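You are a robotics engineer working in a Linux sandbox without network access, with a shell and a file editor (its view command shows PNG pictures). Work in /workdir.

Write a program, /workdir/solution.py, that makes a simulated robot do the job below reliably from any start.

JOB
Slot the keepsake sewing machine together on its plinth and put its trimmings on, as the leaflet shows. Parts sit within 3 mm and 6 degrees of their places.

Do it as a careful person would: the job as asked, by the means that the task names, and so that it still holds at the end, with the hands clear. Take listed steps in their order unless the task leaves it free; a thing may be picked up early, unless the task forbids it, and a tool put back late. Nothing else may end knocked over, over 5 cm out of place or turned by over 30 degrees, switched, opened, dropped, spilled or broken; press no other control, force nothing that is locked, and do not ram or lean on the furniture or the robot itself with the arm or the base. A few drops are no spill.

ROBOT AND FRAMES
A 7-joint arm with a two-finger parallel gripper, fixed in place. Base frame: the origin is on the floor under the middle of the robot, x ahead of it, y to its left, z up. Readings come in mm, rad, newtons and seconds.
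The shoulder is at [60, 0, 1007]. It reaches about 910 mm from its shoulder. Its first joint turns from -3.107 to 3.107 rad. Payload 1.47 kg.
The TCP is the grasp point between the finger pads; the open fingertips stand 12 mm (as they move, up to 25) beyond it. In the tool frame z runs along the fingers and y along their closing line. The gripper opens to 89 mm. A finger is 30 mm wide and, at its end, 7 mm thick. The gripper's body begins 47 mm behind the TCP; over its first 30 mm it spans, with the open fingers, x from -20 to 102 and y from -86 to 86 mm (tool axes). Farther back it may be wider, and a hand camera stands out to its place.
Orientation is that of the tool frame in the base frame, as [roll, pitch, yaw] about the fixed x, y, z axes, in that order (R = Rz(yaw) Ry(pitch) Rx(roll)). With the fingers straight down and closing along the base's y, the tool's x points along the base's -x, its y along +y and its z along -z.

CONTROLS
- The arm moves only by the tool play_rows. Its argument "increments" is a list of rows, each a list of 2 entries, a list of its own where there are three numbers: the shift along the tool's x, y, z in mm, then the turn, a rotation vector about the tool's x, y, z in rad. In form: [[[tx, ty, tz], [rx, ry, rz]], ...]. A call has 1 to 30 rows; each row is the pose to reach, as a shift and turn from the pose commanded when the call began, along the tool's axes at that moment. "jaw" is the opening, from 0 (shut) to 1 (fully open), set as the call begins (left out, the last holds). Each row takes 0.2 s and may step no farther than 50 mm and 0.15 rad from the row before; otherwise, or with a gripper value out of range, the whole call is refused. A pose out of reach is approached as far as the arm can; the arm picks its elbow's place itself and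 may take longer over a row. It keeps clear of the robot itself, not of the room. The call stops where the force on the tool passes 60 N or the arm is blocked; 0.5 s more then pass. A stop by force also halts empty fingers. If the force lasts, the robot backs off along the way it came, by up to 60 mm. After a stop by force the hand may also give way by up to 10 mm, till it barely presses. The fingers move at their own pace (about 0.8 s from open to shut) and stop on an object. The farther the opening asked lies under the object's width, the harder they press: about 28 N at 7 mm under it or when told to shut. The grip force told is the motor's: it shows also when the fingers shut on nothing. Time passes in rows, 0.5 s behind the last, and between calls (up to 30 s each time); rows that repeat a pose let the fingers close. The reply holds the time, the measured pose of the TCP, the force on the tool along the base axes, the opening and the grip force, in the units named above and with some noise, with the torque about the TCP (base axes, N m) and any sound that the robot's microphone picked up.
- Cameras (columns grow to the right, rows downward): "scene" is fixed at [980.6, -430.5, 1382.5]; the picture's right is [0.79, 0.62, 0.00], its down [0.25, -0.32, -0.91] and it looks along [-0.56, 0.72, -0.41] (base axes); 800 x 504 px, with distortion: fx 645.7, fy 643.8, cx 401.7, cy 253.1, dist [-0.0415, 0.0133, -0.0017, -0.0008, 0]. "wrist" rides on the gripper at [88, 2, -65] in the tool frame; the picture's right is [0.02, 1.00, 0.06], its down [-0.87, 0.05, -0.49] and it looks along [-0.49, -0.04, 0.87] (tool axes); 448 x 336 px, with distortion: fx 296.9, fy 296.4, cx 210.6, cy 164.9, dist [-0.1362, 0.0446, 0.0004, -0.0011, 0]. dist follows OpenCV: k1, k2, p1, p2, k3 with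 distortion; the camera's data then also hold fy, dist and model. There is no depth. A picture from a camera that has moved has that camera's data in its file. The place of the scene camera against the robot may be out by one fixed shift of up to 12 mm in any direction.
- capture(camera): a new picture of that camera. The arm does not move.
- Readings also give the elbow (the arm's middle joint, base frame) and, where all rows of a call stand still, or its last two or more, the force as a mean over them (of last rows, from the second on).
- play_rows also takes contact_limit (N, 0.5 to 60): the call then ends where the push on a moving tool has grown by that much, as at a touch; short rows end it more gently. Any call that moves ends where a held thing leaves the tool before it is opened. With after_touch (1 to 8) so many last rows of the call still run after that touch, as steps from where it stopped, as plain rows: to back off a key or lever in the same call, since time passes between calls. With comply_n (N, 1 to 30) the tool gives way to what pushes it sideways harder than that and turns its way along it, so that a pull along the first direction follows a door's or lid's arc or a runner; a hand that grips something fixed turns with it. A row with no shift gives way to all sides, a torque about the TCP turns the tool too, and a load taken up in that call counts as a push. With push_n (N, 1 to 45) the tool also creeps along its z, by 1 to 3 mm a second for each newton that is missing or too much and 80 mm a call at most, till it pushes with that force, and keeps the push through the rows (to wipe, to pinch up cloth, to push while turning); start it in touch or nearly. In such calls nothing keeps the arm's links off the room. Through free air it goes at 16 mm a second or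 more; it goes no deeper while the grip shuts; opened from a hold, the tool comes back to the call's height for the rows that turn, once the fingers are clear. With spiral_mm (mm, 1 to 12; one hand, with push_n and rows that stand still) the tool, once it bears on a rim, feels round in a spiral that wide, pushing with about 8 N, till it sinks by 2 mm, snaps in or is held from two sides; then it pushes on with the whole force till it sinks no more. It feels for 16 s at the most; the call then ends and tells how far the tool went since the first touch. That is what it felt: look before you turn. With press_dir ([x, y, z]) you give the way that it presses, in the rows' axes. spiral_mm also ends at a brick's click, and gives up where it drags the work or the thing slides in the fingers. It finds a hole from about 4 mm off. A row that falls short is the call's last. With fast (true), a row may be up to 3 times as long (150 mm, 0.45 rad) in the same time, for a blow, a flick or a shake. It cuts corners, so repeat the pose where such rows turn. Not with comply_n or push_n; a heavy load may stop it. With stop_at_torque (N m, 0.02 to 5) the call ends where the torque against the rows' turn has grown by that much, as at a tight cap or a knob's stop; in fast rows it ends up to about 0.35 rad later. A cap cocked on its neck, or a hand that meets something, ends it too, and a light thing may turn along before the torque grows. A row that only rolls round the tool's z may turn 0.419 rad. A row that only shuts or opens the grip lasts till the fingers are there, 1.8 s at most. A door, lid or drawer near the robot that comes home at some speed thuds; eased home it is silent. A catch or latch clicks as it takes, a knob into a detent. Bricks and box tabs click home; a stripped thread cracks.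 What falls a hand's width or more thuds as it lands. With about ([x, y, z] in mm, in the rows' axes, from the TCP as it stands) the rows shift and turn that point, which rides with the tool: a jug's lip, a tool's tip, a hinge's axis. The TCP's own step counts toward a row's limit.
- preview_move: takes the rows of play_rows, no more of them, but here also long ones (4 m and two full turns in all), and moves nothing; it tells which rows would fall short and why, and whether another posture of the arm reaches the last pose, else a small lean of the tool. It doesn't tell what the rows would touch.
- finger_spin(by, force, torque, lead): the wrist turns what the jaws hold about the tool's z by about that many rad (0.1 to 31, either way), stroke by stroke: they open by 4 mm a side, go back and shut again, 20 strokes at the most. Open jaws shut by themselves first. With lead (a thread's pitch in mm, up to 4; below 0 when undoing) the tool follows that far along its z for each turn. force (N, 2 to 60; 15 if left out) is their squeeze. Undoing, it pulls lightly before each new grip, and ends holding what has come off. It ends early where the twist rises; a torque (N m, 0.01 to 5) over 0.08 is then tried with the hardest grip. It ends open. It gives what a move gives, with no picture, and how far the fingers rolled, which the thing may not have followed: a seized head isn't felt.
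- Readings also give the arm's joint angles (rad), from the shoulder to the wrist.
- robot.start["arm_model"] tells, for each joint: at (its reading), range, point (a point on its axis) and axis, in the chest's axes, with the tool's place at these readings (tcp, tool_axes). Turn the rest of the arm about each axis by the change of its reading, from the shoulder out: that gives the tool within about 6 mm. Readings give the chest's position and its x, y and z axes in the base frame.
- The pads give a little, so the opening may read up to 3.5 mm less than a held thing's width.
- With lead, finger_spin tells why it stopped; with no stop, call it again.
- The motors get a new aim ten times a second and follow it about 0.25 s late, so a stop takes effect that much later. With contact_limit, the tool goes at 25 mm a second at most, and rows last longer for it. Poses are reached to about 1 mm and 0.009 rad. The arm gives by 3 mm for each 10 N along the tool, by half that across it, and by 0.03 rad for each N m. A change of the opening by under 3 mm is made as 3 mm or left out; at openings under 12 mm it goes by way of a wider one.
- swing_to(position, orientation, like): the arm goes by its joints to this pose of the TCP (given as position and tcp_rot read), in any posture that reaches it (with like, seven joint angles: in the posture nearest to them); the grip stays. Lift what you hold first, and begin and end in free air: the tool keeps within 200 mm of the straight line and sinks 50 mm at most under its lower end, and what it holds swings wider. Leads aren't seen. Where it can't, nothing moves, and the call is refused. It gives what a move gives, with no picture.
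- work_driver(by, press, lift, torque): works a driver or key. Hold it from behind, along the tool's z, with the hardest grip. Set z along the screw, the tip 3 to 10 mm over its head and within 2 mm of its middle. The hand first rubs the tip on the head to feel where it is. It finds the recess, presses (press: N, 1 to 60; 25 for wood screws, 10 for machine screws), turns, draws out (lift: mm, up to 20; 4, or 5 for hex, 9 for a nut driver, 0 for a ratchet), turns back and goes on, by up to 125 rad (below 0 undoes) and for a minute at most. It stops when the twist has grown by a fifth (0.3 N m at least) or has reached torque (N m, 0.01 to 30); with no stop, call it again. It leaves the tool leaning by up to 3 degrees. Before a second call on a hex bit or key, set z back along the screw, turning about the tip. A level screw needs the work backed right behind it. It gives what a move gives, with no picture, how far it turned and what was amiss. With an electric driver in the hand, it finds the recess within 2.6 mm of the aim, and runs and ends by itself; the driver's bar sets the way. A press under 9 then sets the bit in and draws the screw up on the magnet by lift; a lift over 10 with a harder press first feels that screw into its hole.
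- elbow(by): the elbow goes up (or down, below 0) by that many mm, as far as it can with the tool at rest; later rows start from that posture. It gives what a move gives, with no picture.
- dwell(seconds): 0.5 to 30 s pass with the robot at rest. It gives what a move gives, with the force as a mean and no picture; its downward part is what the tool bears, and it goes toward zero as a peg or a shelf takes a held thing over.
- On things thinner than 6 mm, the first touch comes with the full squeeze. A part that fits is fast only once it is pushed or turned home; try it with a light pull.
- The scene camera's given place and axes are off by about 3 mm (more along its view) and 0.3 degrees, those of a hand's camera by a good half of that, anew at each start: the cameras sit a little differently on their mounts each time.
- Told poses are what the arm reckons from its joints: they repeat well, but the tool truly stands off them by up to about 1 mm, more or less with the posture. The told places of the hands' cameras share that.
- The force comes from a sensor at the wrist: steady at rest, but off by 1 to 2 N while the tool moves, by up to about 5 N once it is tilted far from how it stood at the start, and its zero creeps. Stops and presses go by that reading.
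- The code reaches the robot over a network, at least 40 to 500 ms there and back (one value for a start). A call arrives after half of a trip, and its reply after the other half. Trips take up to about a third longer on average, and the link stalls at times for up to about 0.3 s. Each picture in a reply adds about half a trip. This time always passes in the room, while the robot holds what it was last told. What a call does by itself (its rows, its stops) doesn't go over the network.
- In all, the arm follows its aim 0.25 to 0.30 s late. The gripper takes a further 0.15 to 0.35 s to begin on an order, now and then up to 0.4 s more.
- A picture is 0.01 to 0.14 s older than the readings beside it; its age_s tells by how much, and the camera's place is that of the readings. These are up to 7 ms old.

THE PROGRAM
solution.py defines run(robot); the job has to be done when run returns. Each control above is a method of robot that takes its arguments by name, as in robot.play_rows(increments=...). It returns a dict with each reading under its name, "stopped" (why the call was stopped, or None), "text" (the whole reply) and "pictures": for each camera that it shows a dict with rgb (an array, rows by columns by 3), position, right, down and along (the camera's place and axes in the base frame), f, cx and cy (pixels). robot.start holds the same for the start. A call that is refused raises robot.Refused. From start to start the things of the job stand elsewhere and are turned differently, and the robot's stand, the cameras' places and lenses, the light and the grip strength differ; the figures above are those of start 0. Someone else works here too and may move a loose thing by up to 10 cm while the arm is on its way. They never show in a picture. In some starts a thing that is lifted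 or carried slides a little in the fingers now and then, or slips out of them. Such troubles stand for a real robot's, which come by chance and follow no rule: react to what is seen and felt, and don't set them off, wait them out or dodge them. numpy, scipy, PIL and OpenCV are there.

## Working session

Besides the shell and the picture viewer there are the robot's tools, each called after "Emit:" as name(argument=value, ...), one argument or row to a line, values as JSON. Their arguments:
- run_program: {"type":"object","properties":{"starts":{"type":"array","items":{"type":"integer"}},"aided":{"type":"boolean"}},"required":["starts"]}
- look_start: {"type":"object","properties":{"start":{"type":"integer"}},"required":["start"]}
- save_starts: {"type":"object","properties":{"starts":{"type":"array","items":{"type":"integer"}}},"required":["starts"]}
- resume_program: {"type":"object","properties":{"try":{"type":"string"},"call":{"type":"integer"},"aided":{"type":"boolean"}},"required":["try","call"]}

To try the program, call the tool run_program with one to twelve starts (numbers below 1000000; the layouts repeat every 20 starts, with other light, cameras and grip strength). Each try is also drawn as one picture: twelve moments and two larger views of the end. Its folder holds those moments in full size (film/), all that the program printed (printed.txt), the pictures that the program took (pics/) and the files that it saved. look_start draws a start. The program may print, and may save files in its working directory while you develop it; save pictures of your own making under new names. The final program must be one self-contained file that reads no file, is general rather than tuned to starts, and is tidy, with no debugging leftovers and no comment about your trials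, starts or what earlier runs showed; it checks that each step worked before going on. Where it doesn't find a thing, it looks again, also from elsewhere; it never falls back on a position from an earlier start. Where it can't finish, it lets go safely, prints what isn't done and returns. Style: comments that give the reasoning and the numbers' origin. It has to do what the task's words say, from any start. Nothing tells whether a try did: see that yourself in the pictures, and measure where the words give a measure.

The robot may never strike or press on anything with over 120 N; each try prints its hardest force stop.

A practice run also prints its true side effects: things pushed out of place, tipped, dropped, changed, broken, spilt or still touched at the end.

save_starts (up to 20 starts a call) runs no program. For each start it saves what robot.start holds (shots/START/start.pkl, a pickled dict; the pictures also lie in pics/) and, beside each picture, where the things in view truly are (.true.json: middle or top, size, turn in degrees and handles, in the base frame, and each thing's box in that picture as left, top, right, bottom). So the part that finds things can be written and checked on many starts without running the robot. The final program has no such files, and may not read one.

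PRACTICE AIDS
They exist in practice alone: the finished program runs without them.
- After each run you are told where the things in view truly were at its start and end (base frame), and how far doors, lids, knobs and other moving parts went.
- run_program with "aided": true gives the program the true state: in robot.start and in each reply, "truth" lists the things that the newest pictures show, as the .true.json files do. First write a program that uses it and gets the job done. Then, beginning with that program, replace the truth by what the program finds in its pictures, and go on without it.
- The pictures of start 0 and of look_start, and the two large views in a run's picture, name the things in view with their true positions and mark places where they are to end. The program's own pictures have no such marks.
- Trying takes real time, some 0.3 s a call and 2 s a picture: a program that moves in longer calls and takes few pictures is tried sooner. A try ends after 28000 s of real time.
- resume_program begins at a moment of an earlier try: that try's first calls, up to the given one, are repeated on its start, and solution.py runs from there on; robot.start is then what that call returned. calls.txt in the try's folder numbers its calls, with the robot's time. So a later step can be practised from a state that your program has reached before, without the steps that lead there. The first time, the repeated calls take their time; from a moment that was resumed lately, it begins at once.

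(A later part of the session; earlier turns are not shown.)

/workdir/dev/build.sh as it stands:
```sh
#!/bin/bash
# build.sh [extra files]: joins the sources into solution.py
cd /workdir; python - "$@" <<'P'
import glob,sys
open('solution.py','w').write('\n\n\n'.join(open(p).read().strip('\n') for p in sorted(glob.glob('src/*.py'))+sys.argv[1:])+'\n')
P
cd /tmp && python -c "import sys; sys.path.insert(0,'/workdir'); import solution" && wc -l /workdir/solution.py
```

```bash
cd /workdir && cat src/50_job.py
```

```text
# ------------------------------------------------------------- choosing a grip

# Where on the pads a pinch may lie: across them, back from their tip, and what that costs in mm of
# clearance.  A flat part on the table is only reached by the tip or, leaning, by a corner.
CONTACTS = [(0, 7, 0), (0, 4, 0.6), (9, 6, 0.6), (-9, 6, 0.6), (11, 4, 2.5), (-11, 4, 2.5), (0, 1.4, 4), (13, 1.7, 5), (-13, 1.7, 5)]
MOST_LEAN = 1.2               # beyond this the hand's body meets the table
STROKE = 35.0                 # of a nudge: enough to make room for a finger
HEADINGS = np.arange(-8, 8) * np.pi / 8
BACK_OFF = upright(z=-40)     # the straight run along the fingers before a grip and after letting go

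Grip = namedtuple("Grip", "cost pose width opening")      # pose: the closed hand's, in the part's frame
Target = namedtuple("Target", "base poses entry")         # poses of the part, in the frame of the base


def lean_of(hand):
    return np.pi - tilt_of(hand)


def grips_of(part, *ends):
    """The ways to hold a part without leaning too far at either end of its way (each a list of poses), cheapest first."""
    grips, ups = [], [np.array(places)[:, 2, :3] for places in ends]
    for rank, (x, z, way, width) in enumerate(part.kind.pinches):
        width *= part.scale
        for flip, angle in itertools.product((0,) if part.round else (0, np.pi), np.arange(-19, 21) * np.pi / 20):
            hand = pose(part.scale * np.array([x, 0, z])) @ way @ hand_pose((0, 0, 0), flip, angle)
            lean = max(np.arccos((-up @ hand[:3, 2]).max().clip(-1, 1)) for up in ups)
            for (across, back, cost), (play, tight) in itertools.product(CONTACTS, ((10, 0), (6, 0.5))):
                opening = max(13, round(width + play))       # under 12 mm the jaws go by way of a wider opening
                if lean < MOST_LEAN and opening < WIDEST:
                    grips.append(Grip(0.7 * rank + cost + tight + 2 * lean, hand @ upright(-across, 0, back - fingertip(width)), width, opening))
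    return sorted(grips, key=lambda grip: grip.cost)


class Planner:
    """Rates hand poses among the things as they stand now, in mm of clearance less penalties."""

    def __init__(self, bench, part):
        self.bench, self.arm, self.part, self.others = bench, bench.arm, part, bench.obstacles(part)

    def room(self, hand, gap):
        """Clearance up to 4 mm; away from the fingertips, where the model is rougher, more is asked for."""
        skin = self.arm.skin(gap)
        points, doubt = apply(hand, skin), np.clip((fingertip(gap) - skin[:, 2]) / 30, 1, 2.5)
        room = min(4, ((points[:, 2] - self.bench.level) / doubt).min(), self.bench.wall_room(points) / 2.5)
        for thing in self.others:
            if room > 0 and (near := thing.surrounds(points, 10)).any():
                room = min(room, (thing.distance(points[near]) / doubt[near]).min())
        return room

    def rate(self, place, grip, entry, to_beat):
        """How good the grip is with the part at that place; -inf if it is impossible or no better than `to_beat`."""
        hand, closed = place @ grip.pose, round(grip.width)
        if lean_of(hand) > MOST_LEAN or self.arm.slack(hand) < 0:
            return -np.inf
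        score = 4
        for step, gap in [(hand, closed)] + [(hand @ upright(z=-back), grip.opening) for back in (0, 20, 40)] + [
                (raised(hand, entry + 8), closed), (raised(hand, 60), closed), (raised(hand @ BACK_OFF, 40), grip.opening)]:
            score = min(score, self.room(step, gap))
            if score <= max(0, to_beat):
                return -np.inf
        skin, eye = self.part.at(place).skin(6), (hand @ BACK_OFF @ self.arm.mount)[:3, 3]
        hidden = np.any([thing.hides(skin, eye, -0.3) for thing in self.others], axis=0).mean()
        return score - 2 * max(0, hidden - 0.3) - max(self.arm.strain(hand), self.arm.strain(raised(hand @ BACK_OFF, 30)))

    def best_place(self, places, grip, entry, to_beat, heading):
        """The best of the places for this grip, with a liking for a hand that leans least and stays near `heading`."""
        best, hands = (-np.inf, None), [place @ grip.pose for place in places]
        leans = np.array([lean_of(hand) for hand in hands])
        costs = 2 * (leans - leans.min()) + [0.15 * abs(wrap(yaw_of(hand) - heading)) for hand in hands]
        for i in np.argsort(costs):
            score = self.rate(places[i], grip, entry, max(to_beat, best[0]) + costs[i]) - costs[i]
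            if score > best[0]:
                best = (score, places[i])
        return best

    def stopover(self):
        """A place on the table, and the headings for a part lying there at which the hand can lean far over its top."""
        reaching = hand_pose((0, -25, 35), np.pi / 2, -1)
        options = []
        for spot in self.bench.clearings(self.part):
            ease = {yaw: self.room(hand, 70) - self.arm.strain(hand) for yaw in HEADINGS for hand in [upright(*spot, yaw) @ reaching]}
            options.append((spot, [yaw for yaw in HEADINGS if ease[yaw] > 3.5]))
        spot, yaws = max(options, key=lambda option: min(len(option[1]), 4))
        return Body("table", REST, pose(spot)), yaws or HEADINGS

    def stroke(self, way):
        """Where the shut fingers can come down beside the part to push it that way, or None."""
        part, skin = self.part, self.arm.skin(0)
        leans = [(0, 0, 0), (0, -0.4, 0), (0, 0.3, 0), (0.4, 0, 0), (-0.4, 0, 0)]
        for aside, lean, yaw in itertools.product((0, 6, -6, 12, -12), leans, HEADINGS):
            hand = upright(yaw=yaw) @ pose(turn=lean) @ FINGERS_DOWN @ upright(z=-fingertip(0))
            hand = pose(part.middle + aside * np.cross(UP, way)) @ hand
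            hand = raised(hand, max(part.middle[2] - 3, part.lowest + 1.2) - apply(hand, skin)[:, 2].min())
            if self.room(hand, 0) < 1 or self.arm.strain(hand) > 1:
                continue
            reach = max((back for back in range(0, 110, 3) if part.distance(apply(hand, skin) - back * way).min() < 1), default=-1)
            start = pose(-(reach + 5) * way) @ hand
            if reach >= 0 and min(self.room(pose(shift) @ start, 0) for shift in (0 * UP, 25 * UP, 50 * UP, STROKE / 2 * way, STROKE * way)) >= 1:
                return start
        return None

    def nudge(self):
        """How to push a hemmed-in part into the open, and not off the table: (the hand's pose at the start, the way), or None."""
        part, skin = self.part, self.part.skin()
        fences = [other for other in self.others if other.skin(6)[:, 2].max() > part.lowest + 2]

        def freedom(way):
            gaps = [min(fence.distance(skin + step * way).min() for fence in fences) for step in np.linspace(5, STROKE - 5, 5)]
            return min(gaps[-1], 20) + 3 * min(0, *gaps) + 60 * (self.bench.table_share(part.middle + [2 * STROKE * way])[0] - 1)

        for way in sorted((upright(yaw=heading)[:3, 0] for heading in HEADINGS), key=freedom, reverse=True):
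            if freedom(way) > -10 and (start := self.stroke(way)) is not None:
                return start, way
        return None

    def transfer(self, target):
        """The grip that suits best both where the part lies and at the target: (grip, the part's pose for it), or None."""
        part, alone = self.part, self.part.at(np.eye(4))
        if part.round and 0.1 < tilt_of(part.pose) < 3:          # count its spin from where its x axis is level
            part.pose = part.pose @ upright(yaw=np.arctan2(-part.pose[2, 0], part.pose[2, 1]))
        sources = [part.pose @ twin for twin in part.kind.twins]
        goals = [target.base.pose @ place for place in target.poses]
        best, plan = -np.inf, None
        for grip in grips_of(part, sources, goals):
            if 3.7 - grip.cost < best:
                break
            if alone.distance(apply(grip.pose, self.arm.skin(grip.opening))).min() < 1.5:
                continue
            here, source = self.best_place(sources, grip, 12, best + grip.cost, yaw_of(self.arm.pose))
            if source is not None:
                there, _ = self.best_place(goals, grip, target.entry, best + grip.cost, yaw_of(source @ grip.pose))
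                if min(here, there) - grip.cost > best:
                    best, plan = min(here, there) - grip.cost, (grip, source)
        return plan


# --------------------------------------------------------------------- the job

# The lead-ins catch a part from about a millimetre off, so tries this far apart leave no gap.
PECKS = [(0, 0)] + [radius * np.array([np.cos(angle), np.sin(angle)]) for radius, count in ((1.1, 8), (2.3, 12))
                    for angle in 5 * np.arange(count) * 2 * np.pi / count]


class Job:
    def __init__(self, robot):
        self.bench = Bench(robot)
        self.arm = self.bench.arm
        self.held = None          # pose of the part in the hand, in the tool frame

    def targets(self, part):
        """The part's seat, then stopovers from which it can be taken anew, the handiest first."""
        bench, plinth = self.bench, self.bench.plinth
        targets = [Target(plinth, [inv(plinth.pose) @ plinth.frame(*part.seat) @ twin for twin in part.kind.twins], part.entry)]
        if slots := bench.free_slots(part):
            targets.append(Target(bench.stand, [inv(bench.stand.pose) @ place for place in slots], 12))
        # Set down on its edge, a plate drops flat; another part drops onto its foot from a small tilt.
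        tilts = (np.pi / 2, 1.0, 0.3) if part.kind.slots else (0, 0.5, np.pi / 2, np.pi) if part.round else (0, 0.5, 0.8, 1.1, DECK_OVER)
        spot, handy = Planner(bench, part).stopover()
        for tilt in tilts:
            yaws = handy if part.kind.slots or tilt > 1.2 else HEADINGS
            tilted = [part.at(upright(yaw=yaw) @ pose(turn=(tilt, 0, 0)) @ way) for yaw in yaws for way in TWO_WAYS]
            targets.append(Target(spot, [pose(-np.r_[twin.middle[:2], twin.lowest]) @ twin.pose for twin in tilted], 0))
        return targets

    def pick(self, part, grip):
        arm, bench = self.arm, self.bench
        ready = part.pose @ grip.pose @ BACK_OFF
        # A plate is edge on from above, so there is a picture from beside it, too; more if the part will be hidden.
        if bench.hidden(part, ready) > 0.6:
            views = bench.look_round(part, 2)
        else:
            views = [bench.look_from(ready @ upright(0, 50 * np.sign(ready[:3, 1] @ (arm.shoulder - ready[:3, 3])), -30))]
        arm.set_gap(grip.opening)
        bench.travel(ready)
        arm.go([ready], 15)
        views.append(bench.look())
        seen = views[-1].sees(part.skin(6), bench.things(part)).mean() > 0.5
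        if not bench.track(part, views) or seen and support([part], views[-1:], bench.things(part)) < FOUND / 2:
            raise Setback(f"the {part.name} is not where it was")
        hand = part.pose @ grip.pose
        # Heights are known to about 2 mm.  So the fingers come in 4 mm over the ground, and feel for it if they are to graze it.
        clearance = apply(hand, arm.skin(round(grip.width)))[:, 2].min() - part.lowest
        above = raised(hand, np.clip(4 - clearance, 0, 3))
        arm.go([above @ upright(z=-28)], 8)
        if arm.feel(above, hand[:3, 2], 5) > 2.5 / np.cos(lean_of(hand)):
            raise Setback(f"the fingers met something beside the {part.name}")
        if clearance < 4:
            arm.feel(raised(hand, -5 if clearance < 1.2 else 0), UP, 3)
        # A frail part cracks when it is squashed by 5 mm; with the jaws set 4.5 mm under its width it is held with about 10 N.
        arm.set_gap(max(0, grip.width - 4.5) if part.kind.frail else 0)
        # The pads give, so the opening may read up to 3.5 mm short.
        if not (arm.holds and grip.width - 4 < arm.gap < grip.width + 2.5):
            raise Setback(f"the fingers missed the {part.name}")
        # Closing squares the part to the pads and centres it between them.
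        held = inv(arm.pose) @ part.pose
        self.held = about((0, 0, 18), np.cross((held @ grip.pose)[:3, 1], (0, 1, 0))) @ held
        self.held[1, 3] -= apply(self.held @ grip.pose, (0, 0, 18))[1]
        arm.go([raised(arm.pose, 16)], 5)

    def nudge(self, part):
        """Push a part that no grip reaches a little way with the shut fingers."""
        arm, plan = self.arm, Planner(self.bench, part).nudge()
        if not plan:
            raise Setback(f"the fingers cannot get at the {part.name}")
        start, way = plan
        arm.set_gap(0)
        self.bench.travel(raised(start, 50))
        arm.feel(start, UP, 3)
        arm.feel(pose(STROKE * way) @ arm.pose, way, 4)
        arm.go([pose(-3 * way) @ arm.pose, pose(50 * UP - 3 * way) @ arm.pose], 8)
        arm.set_gap(WIDEST / 2)
        self.bench.hunt(part, [part.middle + STROKE * way], [])

    def check_hold(self, part, views):
        """See whether the part has slid down between the pads or, if it is a plate, swung round them."""
        hand, others = self.arm.pose, self.bench.things(part)
        part.pose = hand @ self.held
        if not self.arm.holds:
            raise Setback(f"the {part.name} has slipped out")
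        level = unit(np.cross(hand[:3, 1], UP))
        axes = np.array([level, hand[:3, 1], np.cross(level, hand[:3, 1])]).T
        _, share = best_fit([part.at(part.pose)], views, others, (0.15, 0.1, 0.15, 0, 0.001, 0), axes=axes, reach=4)
        stretches = np.split(np.array([(x, 0, z) for z in np.arange(-24, 3, 1.5) for x in (-1, 0, 1)]) @ axes.T, 6)
        # A plate is edge on to the hand's camera, so its slide gains little support.  More is asked of a swing,
        # and the more the smaller the part, since its few edges can fit by chance.
        slide = [0], (0.15, 0.1, 2, 0, 0.001, 0), 0.02
        swing = np.arange(-10, 11) / 20, (0.5, 0.1, 2, 0, 0.02, 0), 2.5 / part.radius
        for angles, leeway, gain in [slide] if part.round else [slide, swing]:
            turned = [part.at(hand @ about((0, 0, 15), (0, angle, 0)) @ inv(hand) @ part.pose) for angle in angles]
            guesses = sorted((best_shift(twin, views, shifts, 2) for twin in turned for shifts in stretches), key=lambda guess: -guess[0])
            moved, better = best_fit([part.at(part.pose)] + [guess for _, guess in guesses[:4]], views, others, leeway, axes=axes)
            if better > max(FOUND, share + gain) and norm((moved.pose - part.pose)[:3, 3]) > 1.8:
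                share, self.held = better - gain, inv(hand) @ moved.pose
        part.pose = hand @ self.held

    def take_aim(self, part, base):
        """Look at the part in the hand, and at the machine or stand under it."""
        bench = self.bench
        views = [bench.look(), bench.look("scene")]
        self.check_hold(part, views)
        if base is bench.plinth and not bench.track_machine(views[:1]):
            bench.find_machine(views)
        elif base is bench.stand:
            bench.track_stand(views[:1])

    def bring(self, part, grip, target):
        """Carry the part to just over the target; returns the pose that it is to have there in the base's frame, or None."""
        arm, base = self.arm, target.base
        for _ in range(3):
            part.pose = arm.pose @ self.held
            goals = [base.pose @ place for place in target.poses]
            _, goal = Planner(self.bench, part).best_place(goals, grip, target.entry, -np.inf, yaw_of(arm.pose))
            if goal is None:
                break
            place = inv(base.pose) @ goal
            self.bench.travel(raised(goal, target.entry + 25) @ inv(self.held), part)
            self.take_aim(part, base)
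            if norm((base.pose @ place - goal)[:3, 3]) < 6:
                return place
        return None

    def press(self, home):
        """Push for as long as the part sinks; returns how far above `home` the hand ends."""
        height, force = np.inf, float(np.clip(self.arm.state["gripper_force"] / 2, 4, 10))       # so that the pads do not slide
        while True:
            self.arm.feel(raised(home, -4), UP, force)       # the arm gives by 3 mm under 10 N
            before, height = height, self.arm.pose[2, 3] - home[2, 3]
            if height < 1.2 or height > before - 0.4:
                return height

    def insert(self, part, target, place):
        """Lower the part by feel; where it bears too early, try again a little aside.  True once it is down."""
        arm, heights = self.arm, []

        def home(aside):
            hand = target.base.pose @ place @ inv(self.held)
            return pose(apply(upright(yaw=yaw_of(hand)), (*aside, 0))) @ hand

        for aside in PECKS:
            # The last move before the picture goes down, as the next will: that takes up the joints' play.
            arm.go([raised(home(aside), target.entry + lift) for lift in (12, 7)], 5)
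            self.take_aim(part, target.base)
            arm.go([raised(home(aside), target.entry + 4)], 3)
            height = self.press(home(aside))
            # A part that slid unseen is home where the deepest tries end alike; the more tries, the more slide is believed.
            alike = abs(height - min(heights, default=np.inf)) < 0.5 and height < min(4.5 + 0.4 * len(heights), target.entry - 3)
            if height < 2 or alike or not target.entry:
                return True
            heights.append(height)
            arm.go([raised(arm.pose, max(5, target.entry + 5 - height))], 4)
        return False

    def let_go(self, opening):
        self.held = None
        self.arm.set_gap(opening)
        with suppress(OutOfReach):
            self.arm.go([self.arm.pose @ BACK_OFF], 8)

    def withdraw(self):
        """After a setback: set down what is still in the hand, and get the hand clear."""
        arm = self.arm
        with suppress(Setback):
            if self.held is not None and arm.holds and "left the tool" not in arm.state["text"]:
                arm.feel(raised(arm.pose, self.bench.level - arm.pose[2, 3]), UP, 4)
        with suppress(Setback):
            self.let_go(max(14, arm.gap + 6))
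            arm.go([arm.within_reach(raised(arm.pose, max(0, self.bench.level + 180 - arm.pose[2, 3])), 0)], 25)

    def sits(self, part, views):
        """Whether the pictures show the part in its place, well within the 3 mm and 6 degrees that are allowed."""
        bench = self.bench
        bench.track_machine(views)
        seated = part.at(bench.plinth.frame(*part.seat))
        rock = 0.03       # a plate's play in its slot
        guesses = [part.at(raised(seated.pose, height) @ pose(turn=(angle, 0, 0))) for height in (0, 4, 8) for angle in (0, -rock, rock)]
        found, share = best_fit(guesses, views, bench.things(part), (1, 1, 1, rock, rock, 0.003))
        there = share > FOUND and norm(found.middle - seated.middle) < 2.2 and tilt_of(found.pose) < 0.07
        if there:
            part.pose = seated.pose
        return there

    def move_part(self, part):
        """One go at a part: to its seat if a grip allows, else to a stopover.  True if it then sits."""
        bench, planner, targets = self.bench, Planner(self.bench, part), self.targets(part)
        while not (plan := planner.transfer(targets[0])):
            targets.pop(0)
            if not targets:
                self.nudge(part)
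                return False
        grip, part.pose = plan
        self.pick(part, grip)
        for target in targets:
            with suppress(OutOfReach):
                place = self.bring(part, grip, target)
                if place is not None and self.insert(part, target, place):
                    break
        else:
            raise Setback(f"there is no place to put the {part.name} down")
        part.pose = target.base.pose @ place
        self.let_go(grip.opening)
        if target.base is not bench.plinth:
            bench.hunt(part, [part.middle], [])
            return False
        if self.sits(part, [bench.look(), bench.look("scene")]) or self.sits(part, bench.look_round(part, 2)):
            return True
        raise Setback(f"the {part.name} does not sit right")

    def fit(self, part):
        """Bring a part to its place, looking for it anew after each setback."""
        bench, surprised = self.bench, part.pose is None
        last_seen = bench.plinth.point(part.seat[:3])
        for _ in range(12):
            try:
                if surprised:
                    part.pose = None
                    overviews = bench.take_stock()
                    close = bench.hunt(part, [last_seen] if part.pose is None else [part.middle, last_seen], overviews)
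                    surprised = False
                    if norm((part.pose - bench.plinth.frame(*part.seat))[:2, 3]) < 3 and self.sits(part, close):
                        break
                if self.move_part(part):
                    break
            except Setback as setback:
                print(f"Looking again: {setback}.")
                surprised = True
                if part.pose is not None:
                    last_seen = part.middle if self.held is None else part.at(self.arm.pose @ self.held).middle
                self.withdraw()
        else:
            raise Setback(f"the {part.name} could not be put in its place")
        bench.machine.append(part)

    def inspect(self):
        """A last look all round.  A part that has been knocked off since is fitted again, unless others rest on it."""
        bench = self.bench
        views = bench.look_round(bench.plinth, 4, 280)
        if not bench.track_machine(views):
            bench.find_machine(views)
        for part in bench.parts:
            if not self.sits(part, views) and not self.sits(part, bench.look_round(part, 3)):
                bench.machine.remove(part)
                if any(other.seat[2] > part.seat[2] and part.distance(other.skin()).min() < 1 for other in bench.parts):
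                    raise Setback(f"the {part.name} no longer sits right, and other parts rest on it")
                part.pose = None
                self.fit(part)


def run(robot):
    job = Job(robot)
    bench = job.bench
    try:
        bench.survey()
        for part in bench.parts:
            job.fit(part)
        job.inspect()
    except Setback as setback:
        missing = [part.name for part in bench.parts if part not in bench.machine]
        print(f"Stopped: {setback}.  Not done: {', '.join(missing)}.")
    with suppress(Setback):
        bench.travel(job.arm.home)
```

```bash
cd /workdir && dev/build.sh dev/harness.py && cat src/30_arm.py && cat src/20_kit.py
```

```text
1927 /workdir/solution.py

# ------------------------------------------------------------ the arm and hand

WIDEST = 89.0
POST = (-105, 165)        # the post on the robot's own platform; the arm touches it with its middle line 105 mm away

# The hand as traced in the cameras' pictures: its body in the tool frame, a finger from the middle of its pad's tip.
PALM = [Slab(outline((-20, -47), (-38, -150), (-38, -300), (38, -300), (38, -150), (30, -47)), 100, ON_EDGE),
        Slab(rectangle(-57, -30, -120, -80), 32, ON_EDGE)]
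FINGER = [Slab(outline((-15, -38), (15, -38), (15, 0, 3), (-15, 0, 3)), 7, upright(y=3.7) @ ON_EDGE, "black"),
          Slab(rectangle(-10, 10, -38, -9), 6, upright(y=10) @ ON_EDGE)]


class Setback(Exception):
    """A step did not work out; the text says how."""


class OutOfReach(Setback):
    """The arm did not get where it was sent."""


def fingertip(gap):
    """How far the tips stand beyond the TCP: they swing on 55 mm links, from 12 (open) to 25."""
    return 12 + np.sqrt(55 ** 2 - (gap / 2 - 9) ** 2) - 42


@lru_cache(maxsize=None)
def fingers(gap):
    half, tip = gap / 2, fingertip(gap)
    knuckle = np.array([52 + 0.78 * half, -41 - 0.55 * half])
    links = outline((half + 1, tip - 38), (min(half + 1, 15), -47), (45, -85), knuckle - (0, 9), knuckle, (half + 17, tip - 38))
    one = [solid.moved(upright(0, half, tip)) for solid in FINGER] + [Slab(links, 30, ACROSS)]
    return one + [solid.moved(HALF_TURN) for solid in one]


class Arm:
    """The robot's moves, its reach and the shape of its hand."""

    def __init__(self, robot):
        self.robot, self.state, self.asked_gap = robot, robot.start, WIDEST
        model, chest = robot.start["arm_model"], np.array(robot.start["chest position"])
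        self.points, self.axes, self.zeros = chest + model["point"], np.array(model["axis"]), model["at"]
        self.ranges = np.array(model["range"])
        self.tool = pose(chest + model["tcp"], Rotation.from_matrix(np.array(model["tool_axes"]).T).as_rotvec())
        self.shoulder, elbow, wrist = self.points[[1, 3, 5]]
        self.span, self.wrist = norm(elbow - self.shoulder) + norm(wrist - elbow), apply(inv(self.tool), wrist)
        self.home = self.pose
        self.mount = inv(self.pose) @ camera_pose(robot.start["pictures"]["wrist"])
        camera = apply(self.mount, (0, 0, -15))[::2]
        self.bracket = [Slab(rectangle(-15, 15, -15, 15), 30, self.mount @ upright(z=-15)),
                        Slab(outline((35, -116), (35, -128), camera - (0, 6), camera + (0, 6)), 14, ON_EDGE)]

    @property
    def pose(self):
        return pose(self.state["position"], Rotation.from_euler("xyz", self.state["tcp_rot"]).as_rotvec())

    @property
    def gap(self):
        return self.state["finger_gap"]

    @property
    def holds(self):
        return self.gap > self.asked_gap + 1.2

    @lru_cache(maxsize=None)
    def hand(self, gap):
        """The hand in the tool frame, at an opening in whole mm."""
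        return Body("hand", PALM + self.bracket + fingers(gap), np.eye(4))

    @lru_cache(maxsize=None)
    def skin(self, gap):
        return np.vstack([apply(solid.place, solid.skin(7 if solid in PALM else 4)) for solid in self.hand(gap).solids])

    def slack(self, target):
        """How much farther the arm could stretch at this pose."""
        shoulder = apply(inv(target), self.shoulder)
        return self.span - np.hypot(norm(shoulder[:2]) - norm(self.wrist[:2]), shoulder[2] - self.wrist[2])

    def within_reach(self, target, rise):
        """The pose, drawn towards the robot till it can be reached, also `rise` higher."""
        inward = pose(-apply(upright(yaw=self.bearing(target[:3, 3])), (2, 0, 0)))
        for _ in range(150):
            if min(self.slack(target), self.slack(raised(target, rise))) > 8:
                break
            target = inward @ target
        return target

    def chain(self, angles):
        """Each joint's line (point, axis) at these angles, and the tool's pose."""
        moved, lines = np.eye(4), []
        for point, axis, change in zip(self.points, self.axes, angles - self.zeros):
            lines.append((apply(moved, point), moved[:3, :3] @ axis))
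            moved = moved @ about(point, axis * change)
        return np.array(lines), moved @ self.tool

    def post_room(self, angles):
        """How far the upper arm and the forearm keep from the post."""
        joints = self.chain(angles)[0][[1, 3, 5], 0, :2]
        return norm(np.linspace(joints[:2], joints[1:], 12) - POST, axis=2).min() - 105

    def nearer(self, angles, target, elbow_free):
        """One damped Newton step of the joints towards a pose; also tells the error before it, 300 mm to the rad."""
        lines, reached = self.chain(angles)
        error = np.r_[target[:3, 3] - reached[:3, 3], 300 * turn_of(target @ inv(reached))]
        jacobian = np.array([np.r_[np.cross(axis, reached[:3, 3] - point), 300 * axis] for point, axis in lines]).T
        jacobian[:, 2] *= elbow_free
        step = np.linalg.solve(jacobian.T @ jacobian + 100 * np.eye(7), jacobian.T @ error)
        return angles + step * 0.4 / max(0.4, np.abs(step).max()), norm(error)

    def joints_for(self, target):
        """Joint angles that reach the pose with the elbow on top, or None."""
        bearing = self.bearing(target[:3, 3])
        angles = np.array([bearing, 0.3, 0, 1.8, 0, 1.0, wrap(bearing - yaw_of(target))])
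        for _ in range(30 if self.slack(target) > 4 else 0):
            angles, error = self.nearer(angles, target, False)
            if error < 1:
                return np.r_[angles[:6], wrap(angles[6])]
        return None

    def follow(self, angles, course):
        """The joints' angles along a course; the robot too moves them as little as it can."""
        return np.array(list(itertools.accumulate(course, lambda now, place: self.nearer(now, place, True)[0], initial=angles)))

    def overrun(self, course):
        """How far a joint would come into the last 0.05 rad of its range, or the arm into the last 18 mm before the post (as 0.6)."""
        now = np.array(self.state["joint angles"])
        low, high = np.minimum(self.ranges[:, 0] + 0.05, now - 0.02), np.maximum(self.ranges[:, 1] - 0.05, now + 0.02)
        angles = self.follow(now, course)
        intrusion = min(18, self.post_room(now) - 2) - min(map(self.post_room, angles[::-3]))
        return max(np.abs(angles - angles.clip(low, high)).max(), intrusion / 30)

    def strain(self, target):
        """0 for an easy pose; grows near the last joint's stops, the robot's column or post, a stretched arm, and a twisted or straight wrist."""
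        angles = self.joints_for(target)
        if angles is None:
            return np.inf
        nearest = self.radius(apply(target, [self.mount[:3, 3], self.wrist * UP])).min()
        excess = [abs(angles[6]) - 2.8, 280 - nearest, 28 - self.post_room(angles), 15 - self.slack(target),
                  abs(angles[4]) - 1.6, min(0.5, 0.3 - angles[5])]
        return float(np.maximum(excess, 0) @ (4, 0.04, 0.3, 0.3, 3, 2))

    def bearing(self, point):
        return np.arctan2(point[1] - self.shoulder[1], point[0] - self.shoulder[0])

    def radius(self, points):
        return norm((points - self.shoulder)[..., :2], axis=-1)

    @staticmethod
    def course(start, target, step, turn=None, turn_step=0.12):
        """Evenly spaced poses that end at the target."""
        if turn is None:
            turn = wrap(yaw_of(target) - yaw_of(start))
        rest = turn_of(inv(upright(yaw=turn) @ start) @ target)
        shift = target[:3, 3] - start[:3, 3]
        count = int(max(norm(shift) / step, (abs(turn) + norm(rest)) / turn_step)) + 1
        poses = []
        for share in np.arange(1, count + 1) / count:
            poses.append(upright(yaw=turn * share) @ start @ pose(turn=rest * share))
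            poses[-1][:3, 3] = start[:3, 3] + shift * share
        return poses

    def play(self, poses, **options):
        """Go through the poses; returns why the robot stopped, or None.

        Rows are reckoned from the measured pose, so each move takes out the lag that the last one left.
        """
        for first in range(0, len(poses), 24):       # 24 rows turn by less than half a turn
            steps = [inv(self.pose) @ place for place in poses[first:first + 24]]
            try:
                self.state = self.robot.play_rows(increments=[[step[:3, 3].tolist(), turn_of(step).tolist()] for step in steps], **options)
            except self.robot.Refused as refusal:       # the last call fell short of where this one begins
                raise OutOfReach("the arm fell short") from refusal
            if self.state["stopped"]:
                return self.state["stopped"]
        return None

    def go(self, stations, step):
        """Move through free air by way of the stations, `step` mm a row."""
        fine = [place for start, end in zip([self.pose, *stations], stations) for place in self.course(start, end, step / 8, None, 0.02)]
        rows = [self.pose]
        for place, following in zip(fine, fine[1:]):
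            ahead = inv(rows[-1]) @ following
            if norm(ahead[:3, 3]) > step or norm(turn_of(ahead)) > 0.125:
                rows.append(place)
        if stopped := self.play(rows[1:] + fine[-1:]):
            raise (OutOfReach if "robot's body" in stopped else Setback)(stopped)
        if norm(self.pose[:3, 3] - stations[-1][:3, 3]) > 6:
            raise OutOfReach("the arm fell short")

    def feel(self, target, way, force):
        """Come slowly at the target along a line till the push has grown by `force`; returns how far short the hand ends."""
        start = pose(way * (way @ (self.pose - target)[:3, 3])) @ target
        stopped = self.play(self.course(start, target, 2.5), contact_limit=force)
        if stopped and "force" not in stopped:
            raise Setback(stopped)
        short = (self.pose - target)[:3, 3]
        # A touch in the last quarter second comes too late for a stop; the arm then gives by 0.3 mm a newton.
        if not stopped and norm(short) > 6 + 0.3 * norm(self.state["ft_force"]):
            raise OutOfReach("the arm fell short")
        if not stopped and norm(short) > 1.2:       # the arm is left sprung; later rows would carry that on
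            self.play([pose(short) @ self.pose])
        return norm(short)

    def settle(self):
        """The arm creeps on by a millimetre after a move, which a picture's age would turn into an error."""
        self.state = self.robot.dwell(seconds=0.5)

    @property
    def flipped(self):
        """Coming through its straight line, the wrist may have turned over; so it reaches little."""
        *_, twist, bend, _ = self.state["joint angles"]
        return abs(twist) > 1.8 and bend < 0

    def swing(self, target, then):
        """Go by the joints, into the posture from which the pose `then` is reached with the elbow on top."""
        if (angles := self.joints_for(then)) is not None:
            like = self.follow(angles, self.course(then, target, 10))[-1]
            with suppress(self.robot.Refused):
                self.state = self.robot.swing_to(position=target[:3, 3].tolist(), like=like.tolist(),
                                                 orientation=Rotation.from_matrix(target[:3, :3]).as_euler("xyz").tolist())

    def lift_elbow(self, in_free_air):
        """The arm lets its elbow wander sideways as the hand turns, till the first or the last joint runs out."""
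        _, upper_arm, swing, *_, roll = self.state["joint angles"]
        if abs(swing) > (0.15 if abs(roll) > 2.85 else 0.6) and upper_arm > 0.15:
            self.state = self.robot.elbow(by=200)
        # With the upper arm upright the elbow can go no higher.
        if abs(self.state["joint angles"][2]) > 1 and in_free_air and not self.flipped:
            self.swing(self.pose, self.pose)

    def set_gap(self, gap):
        self.asked_gap = gap
        self.play([self.pose], jaw=float(np.clip(gap / WIDEST, 0, 1)))

# -------------------------------------------------------------------- the kit
# Outlines measured in rectified close-up pictures, for a plinth of 170 x 100.  The whole kit
# shares one scale, which is measured on the plinth.  A part's origin lies where it bears on its seat.

PLATE = 4.0           # thickness of all the flat parts
BOARD = 16.0          # thickness of the plinth and of the parts stand
SLOT = 2.2            # half the width of a slot or notch


def notch(x, mouth, end):
    """Corners of a notch with its 2 x 4 lead-in, in anticlockwise order of the plate's outline."""
    way = np.sign(end - mouth)
    half = [(SLOT + 2, mouth), (SLOT, mouth + 4 * way), (SLOT, end)]
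    return [(x - way * dx, z) for dx, z in half] + [(x + way * dx, z) for dx, z in half[::-1]]


def tab(x0, x1):
    return [(x0, 0), (x0, -9.5), (x0 + 1.5, -11), (x1 - 1.5, -11), (x1, -9.5), (x1, 0)]


def slot(x, y, length):
    return rectangle(x - length / 2 - 0.2, x + length / 2 + 0.2, y - SLOT, y + SLOT)


def peg(radius, foot, shoulder, tip_radius, top, x, y):
    return Turned([(radius, foot, "walnut"), (radius, shoulder, "walnut"), (tip_radius, top, "walnut"), (0, top)], x, y)


def spool(thread):
    return [Turned([(0, 0, "dark"), (2.7, 0, "beech"), (9.1, 0, "beech"), (8.5, 2, thread),
                    (9.1, 22, "beech"), (2.7, 22, "dark"), (0, 22)])]


PLINTH = [
    Slab(rectangle(-85, 85, -50, 50), BOARD, upright(z=-BOARD / 2), "wood",
         holes=[slot(x, y, length) for x, length in ((-40, 20), (35, 34)) for y in (2, 26)] + [slot(0, -34, 28)]),
    peg(6.5, 0, 6, 2.7, 12, 60, -28), peg(2.5, 0, 7, 1, 9, -60, -28)]
SIDE = [Slab(
    outline((-62, 0), *tab(-50, -30), *tab(18, 52), (62, 0), (62, 12, 3), (56, 12, 3), (56, 56, 5), (76, 56, 4),
            (76, 76, 4), *notch(67, 76, 66), (56, 76, 3), (56, 82, 3), (34, 82), (34, 86), (32, 88), (12, 88), (10, 86),
            (10, 82), (-29.5, 82), (-32.5, 84), *notch(-46, 84, 72), (-60, 84, 3), (-60, 38, 3), (-48, 38), (-48, 21),
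            (-54, 21), (-54, 17), (-44, 17), (-44, 38), (-32, 38, 3), (-32, 56, 4), (22, 56, 5), (22, 12, 5), (-62, 12, 3)),
    PLATE, ON_EDGE, "teal", "cream")]
HEAD_PLATE = [Slab(
    outline((-23, -14), *notch(-12, -14, 0), *notch(12, -14, 0), (23, -14), (23, 28, 12), (-23, 28, 12)),
    PLATE, ON_EDGE, "pink", "cream")]
WHEEL = [Slab(
    outline(*notch(-12, -18, 0)[1:], *notch(12, -18, 0)[:-1], *arc(0, 4, 26, -0.93, np.pi + 0.93)),
    PLATE, ON_EDGE, "black", "cream",
    marks=[(outline(*arc(0, 4, 23, -0.85, np.pi + 0.85), *arc(0, 4, 20.5, np.pi + 0.8, -0.8)), "gold", "black")])]
HUB = (0, 0, 4)
SIGN = [Slab(
    outline((-27, 0, 8), *tab(-14, 14), (27, 0, 8), (27, 30, 8), (-27, 30, 8)), PLATE, ON_EDGE, "red", "cream")]
DECK = [
    Slab(rectangle(-27, 27, -23, 23), PLATE, upright(z=PLATE / 2), "cream", holes=[slot(0, -12, 24), slot(0, 12, 24)]),
    peg(2, 4, 19.5, 0.7, 22, -15, 0), peg(2, 4, 19.5, 0.7, 22, 15, 0)]
THIMBLE = [Turned([(0, 0, "dark"), (7.2, 0, "silver"), (9.2, 0, "silver"), (8.4, 3, "silver"), (7.6, 18, "silver"),
                   (6.6, 20.2, None), (6.1, 21, "silver"), (0, 21)])]
PINCUSHION = [Turned([(0, 0, "dark"), (3.3, 0, "beech"), (14.5, 0, "beech"), (14.5, 12, "plush"), (15.8, 15, "plush"),
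                      (14.9, 19.5, "plush"), (12.1, 23.4, "plush"), (7.8, 26.2, "plush"), (0, 27.5)])]
STAND = [Slab(rectangle(-80, 80, -100, 100), BOARD, upright(z=-BOARD / 2), "grey")]
REST = [Slab(rectangle(-40, 40, -8.3, 8.3), 13, upright(), "grey")]
# The leaflet's sheet leans back by 20 degrees on a prop, which all but touches the wall.
SHEET = Slab(rectangle(-210, 210, 0, 300), 2, pose((0, 0.7, 4.8), (np.radians(70), 0, 0)), "paper")
LEAFLET = [SHEET, Slab(outline((2, 0), (146, 0), (146, 283), (105, 283)), 416, ACROSS)]

# Turns that leave a part looking the same.
ONE_WAY = [np.eye(4)]
TWO_WAYS = [np.eye(4), HALF_TURN]
ANY_WAY = [upright(yaw=k * np.pi / 24) for k in range(48)]
EITHER_END = ANY_WAY + [turn @ pose((0, 0, 22), (0, np.pi, 0)) for turn in ANY_WAY]

# Where a part can be pinched: the point (x, z) between the pads, the way they close (across its
# faces, along its x axis or along its height) and its width there.  The first pinch is the best.
FACES, ENDS, TALL = np.eye(4), upright(yaw=np.pi / 2), ON_EDGE
# Slots are a plate's places in the stand; a frail part buckles when it is squeezed hard edge to edge.
Kind = namedtuple("Kind", "solids colour twins pinches slots frail", defaults=[(), False])
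SPOOL_PINCHES = [(0, 13, ENDS, 18), (0, 11, TALL, 22), (0, 18, ENDS, 18)]
KINDS = {
    "side": Kind(SIDE, "teal", ONE_WAY,
                 [(14, 69, FACES, PLATE), (-10, 73, FACES, PLATE), (39, 34, ENDS, 34), (42, 69, FACES, PLATE), (-8, 69, TALL, 26),
                  (-46, 46, ENDS, 28), (0, 6, FACES, PLATE), (-6, 41, TALL, 82), (48, 30, FACES, PLATE), (-50, 58, FACES, PLATE)],
                 [(0, 78, 0), (0, 28, 0)]),
    "head plate": Kind(HEAD_PLATE, "pink", TWO_WAYS,
                       [(0, 22, FACES, PLATE), (0, 8, ENDS, 46), (0, 7, TALL, 42), (0, -6, FACES, PLATE), (17, 8, FACES, PLATE)],
                       [(-44, -25, 2), (42, -25, 2)], frail=True),
    "hand wheel": Kind(WHEEL, "gold", TWO_WAYS,
                       [(0, 26, FACES, PLATE), (0, 4, ENDS, 52), (0, 6, TALL, 48), (0, -10, FACES, PLATE), (20, 6, FACES, PLATE)],
                       [(-44, -25, 6), (42, -25, 6)]),
    "heart sign": Kind(SIGN, "red", TWO_WAYS,
                       [(0, 16, ENDS, 54), (0, 22, FACES, PLATE), (0, 9.5, TALL, 41), (0, -3, FACES, PLATE), (21, 15, FACES, PLATE)],
                       [(0, -78, 0)]),
    "spool deck": Kind(DECK, "cream", TWO_WAYS,
                       [(0, 14, ENDS, 34), (0, 2, ENDS, 54), (0, 2, FACES, 46), (15, 14, FACES, 4), (23, 2, TALL, PLATE)]),
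    "yellow spool": Kind(spool("yellow"), "yellow", EITHER_END, SPOOL_PINCHES),
    "purple spool": Kind(spool("purple"), "purple", EITHER_END, SPOOL_PINCHES),
    "thimble": Kind(THIMBLE, "silver", ANY_WAY, [(0, 12, ENDS, 17.5), (0, 10.5, TALL, 21), (0, 17, ENDS, 16), (0, 3, ENDS, 18)]),
    "pincushion": Kind(PINCUSHION, "plush", ANY_WAY, [(0, 13, ENDS, 31.5), (0, 13.7, TALL, 27.5), (0, 5, ENDS, 29)]),
}

# The leaflet's steps 2 to 7 (step 1 is the plinth itself): the part, its seat on the plinth as
# (x, y, z, yaw), and how far above its seat it first meets its slot, notch or pin.
STEPS = [
    ("side", (0, 26, 0, 0), 11),
    ("side", (0, 2, 0, 0), 11),
    ("head plate", (-46, 14, 72, np.pi / 2), 26),
    ("hand wheel", (67, 14, 66, np.pi / 2), 28),
    ("spool deck", (22, 14, 82, 0), 6),
    ("yellow spool", (7, 14, 86, 0), 18),
    ("purple spool", (37, 14, 86, 0), 18),
    ("thimble", (60, -28, 0, 0), 12),
    ("pincushion", (-60, -28, 0, 0), 9),
    ("heart sign", (0, -34, 0, 0), 11),
]


class Part(Body):
    def __init__(self, name, seat, entry):
        self.kind, self.seat, self.entry = KINDS[name], seat, entry
        super().__init__(name, self.kind.solids, colour=self.kind.colour)
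```

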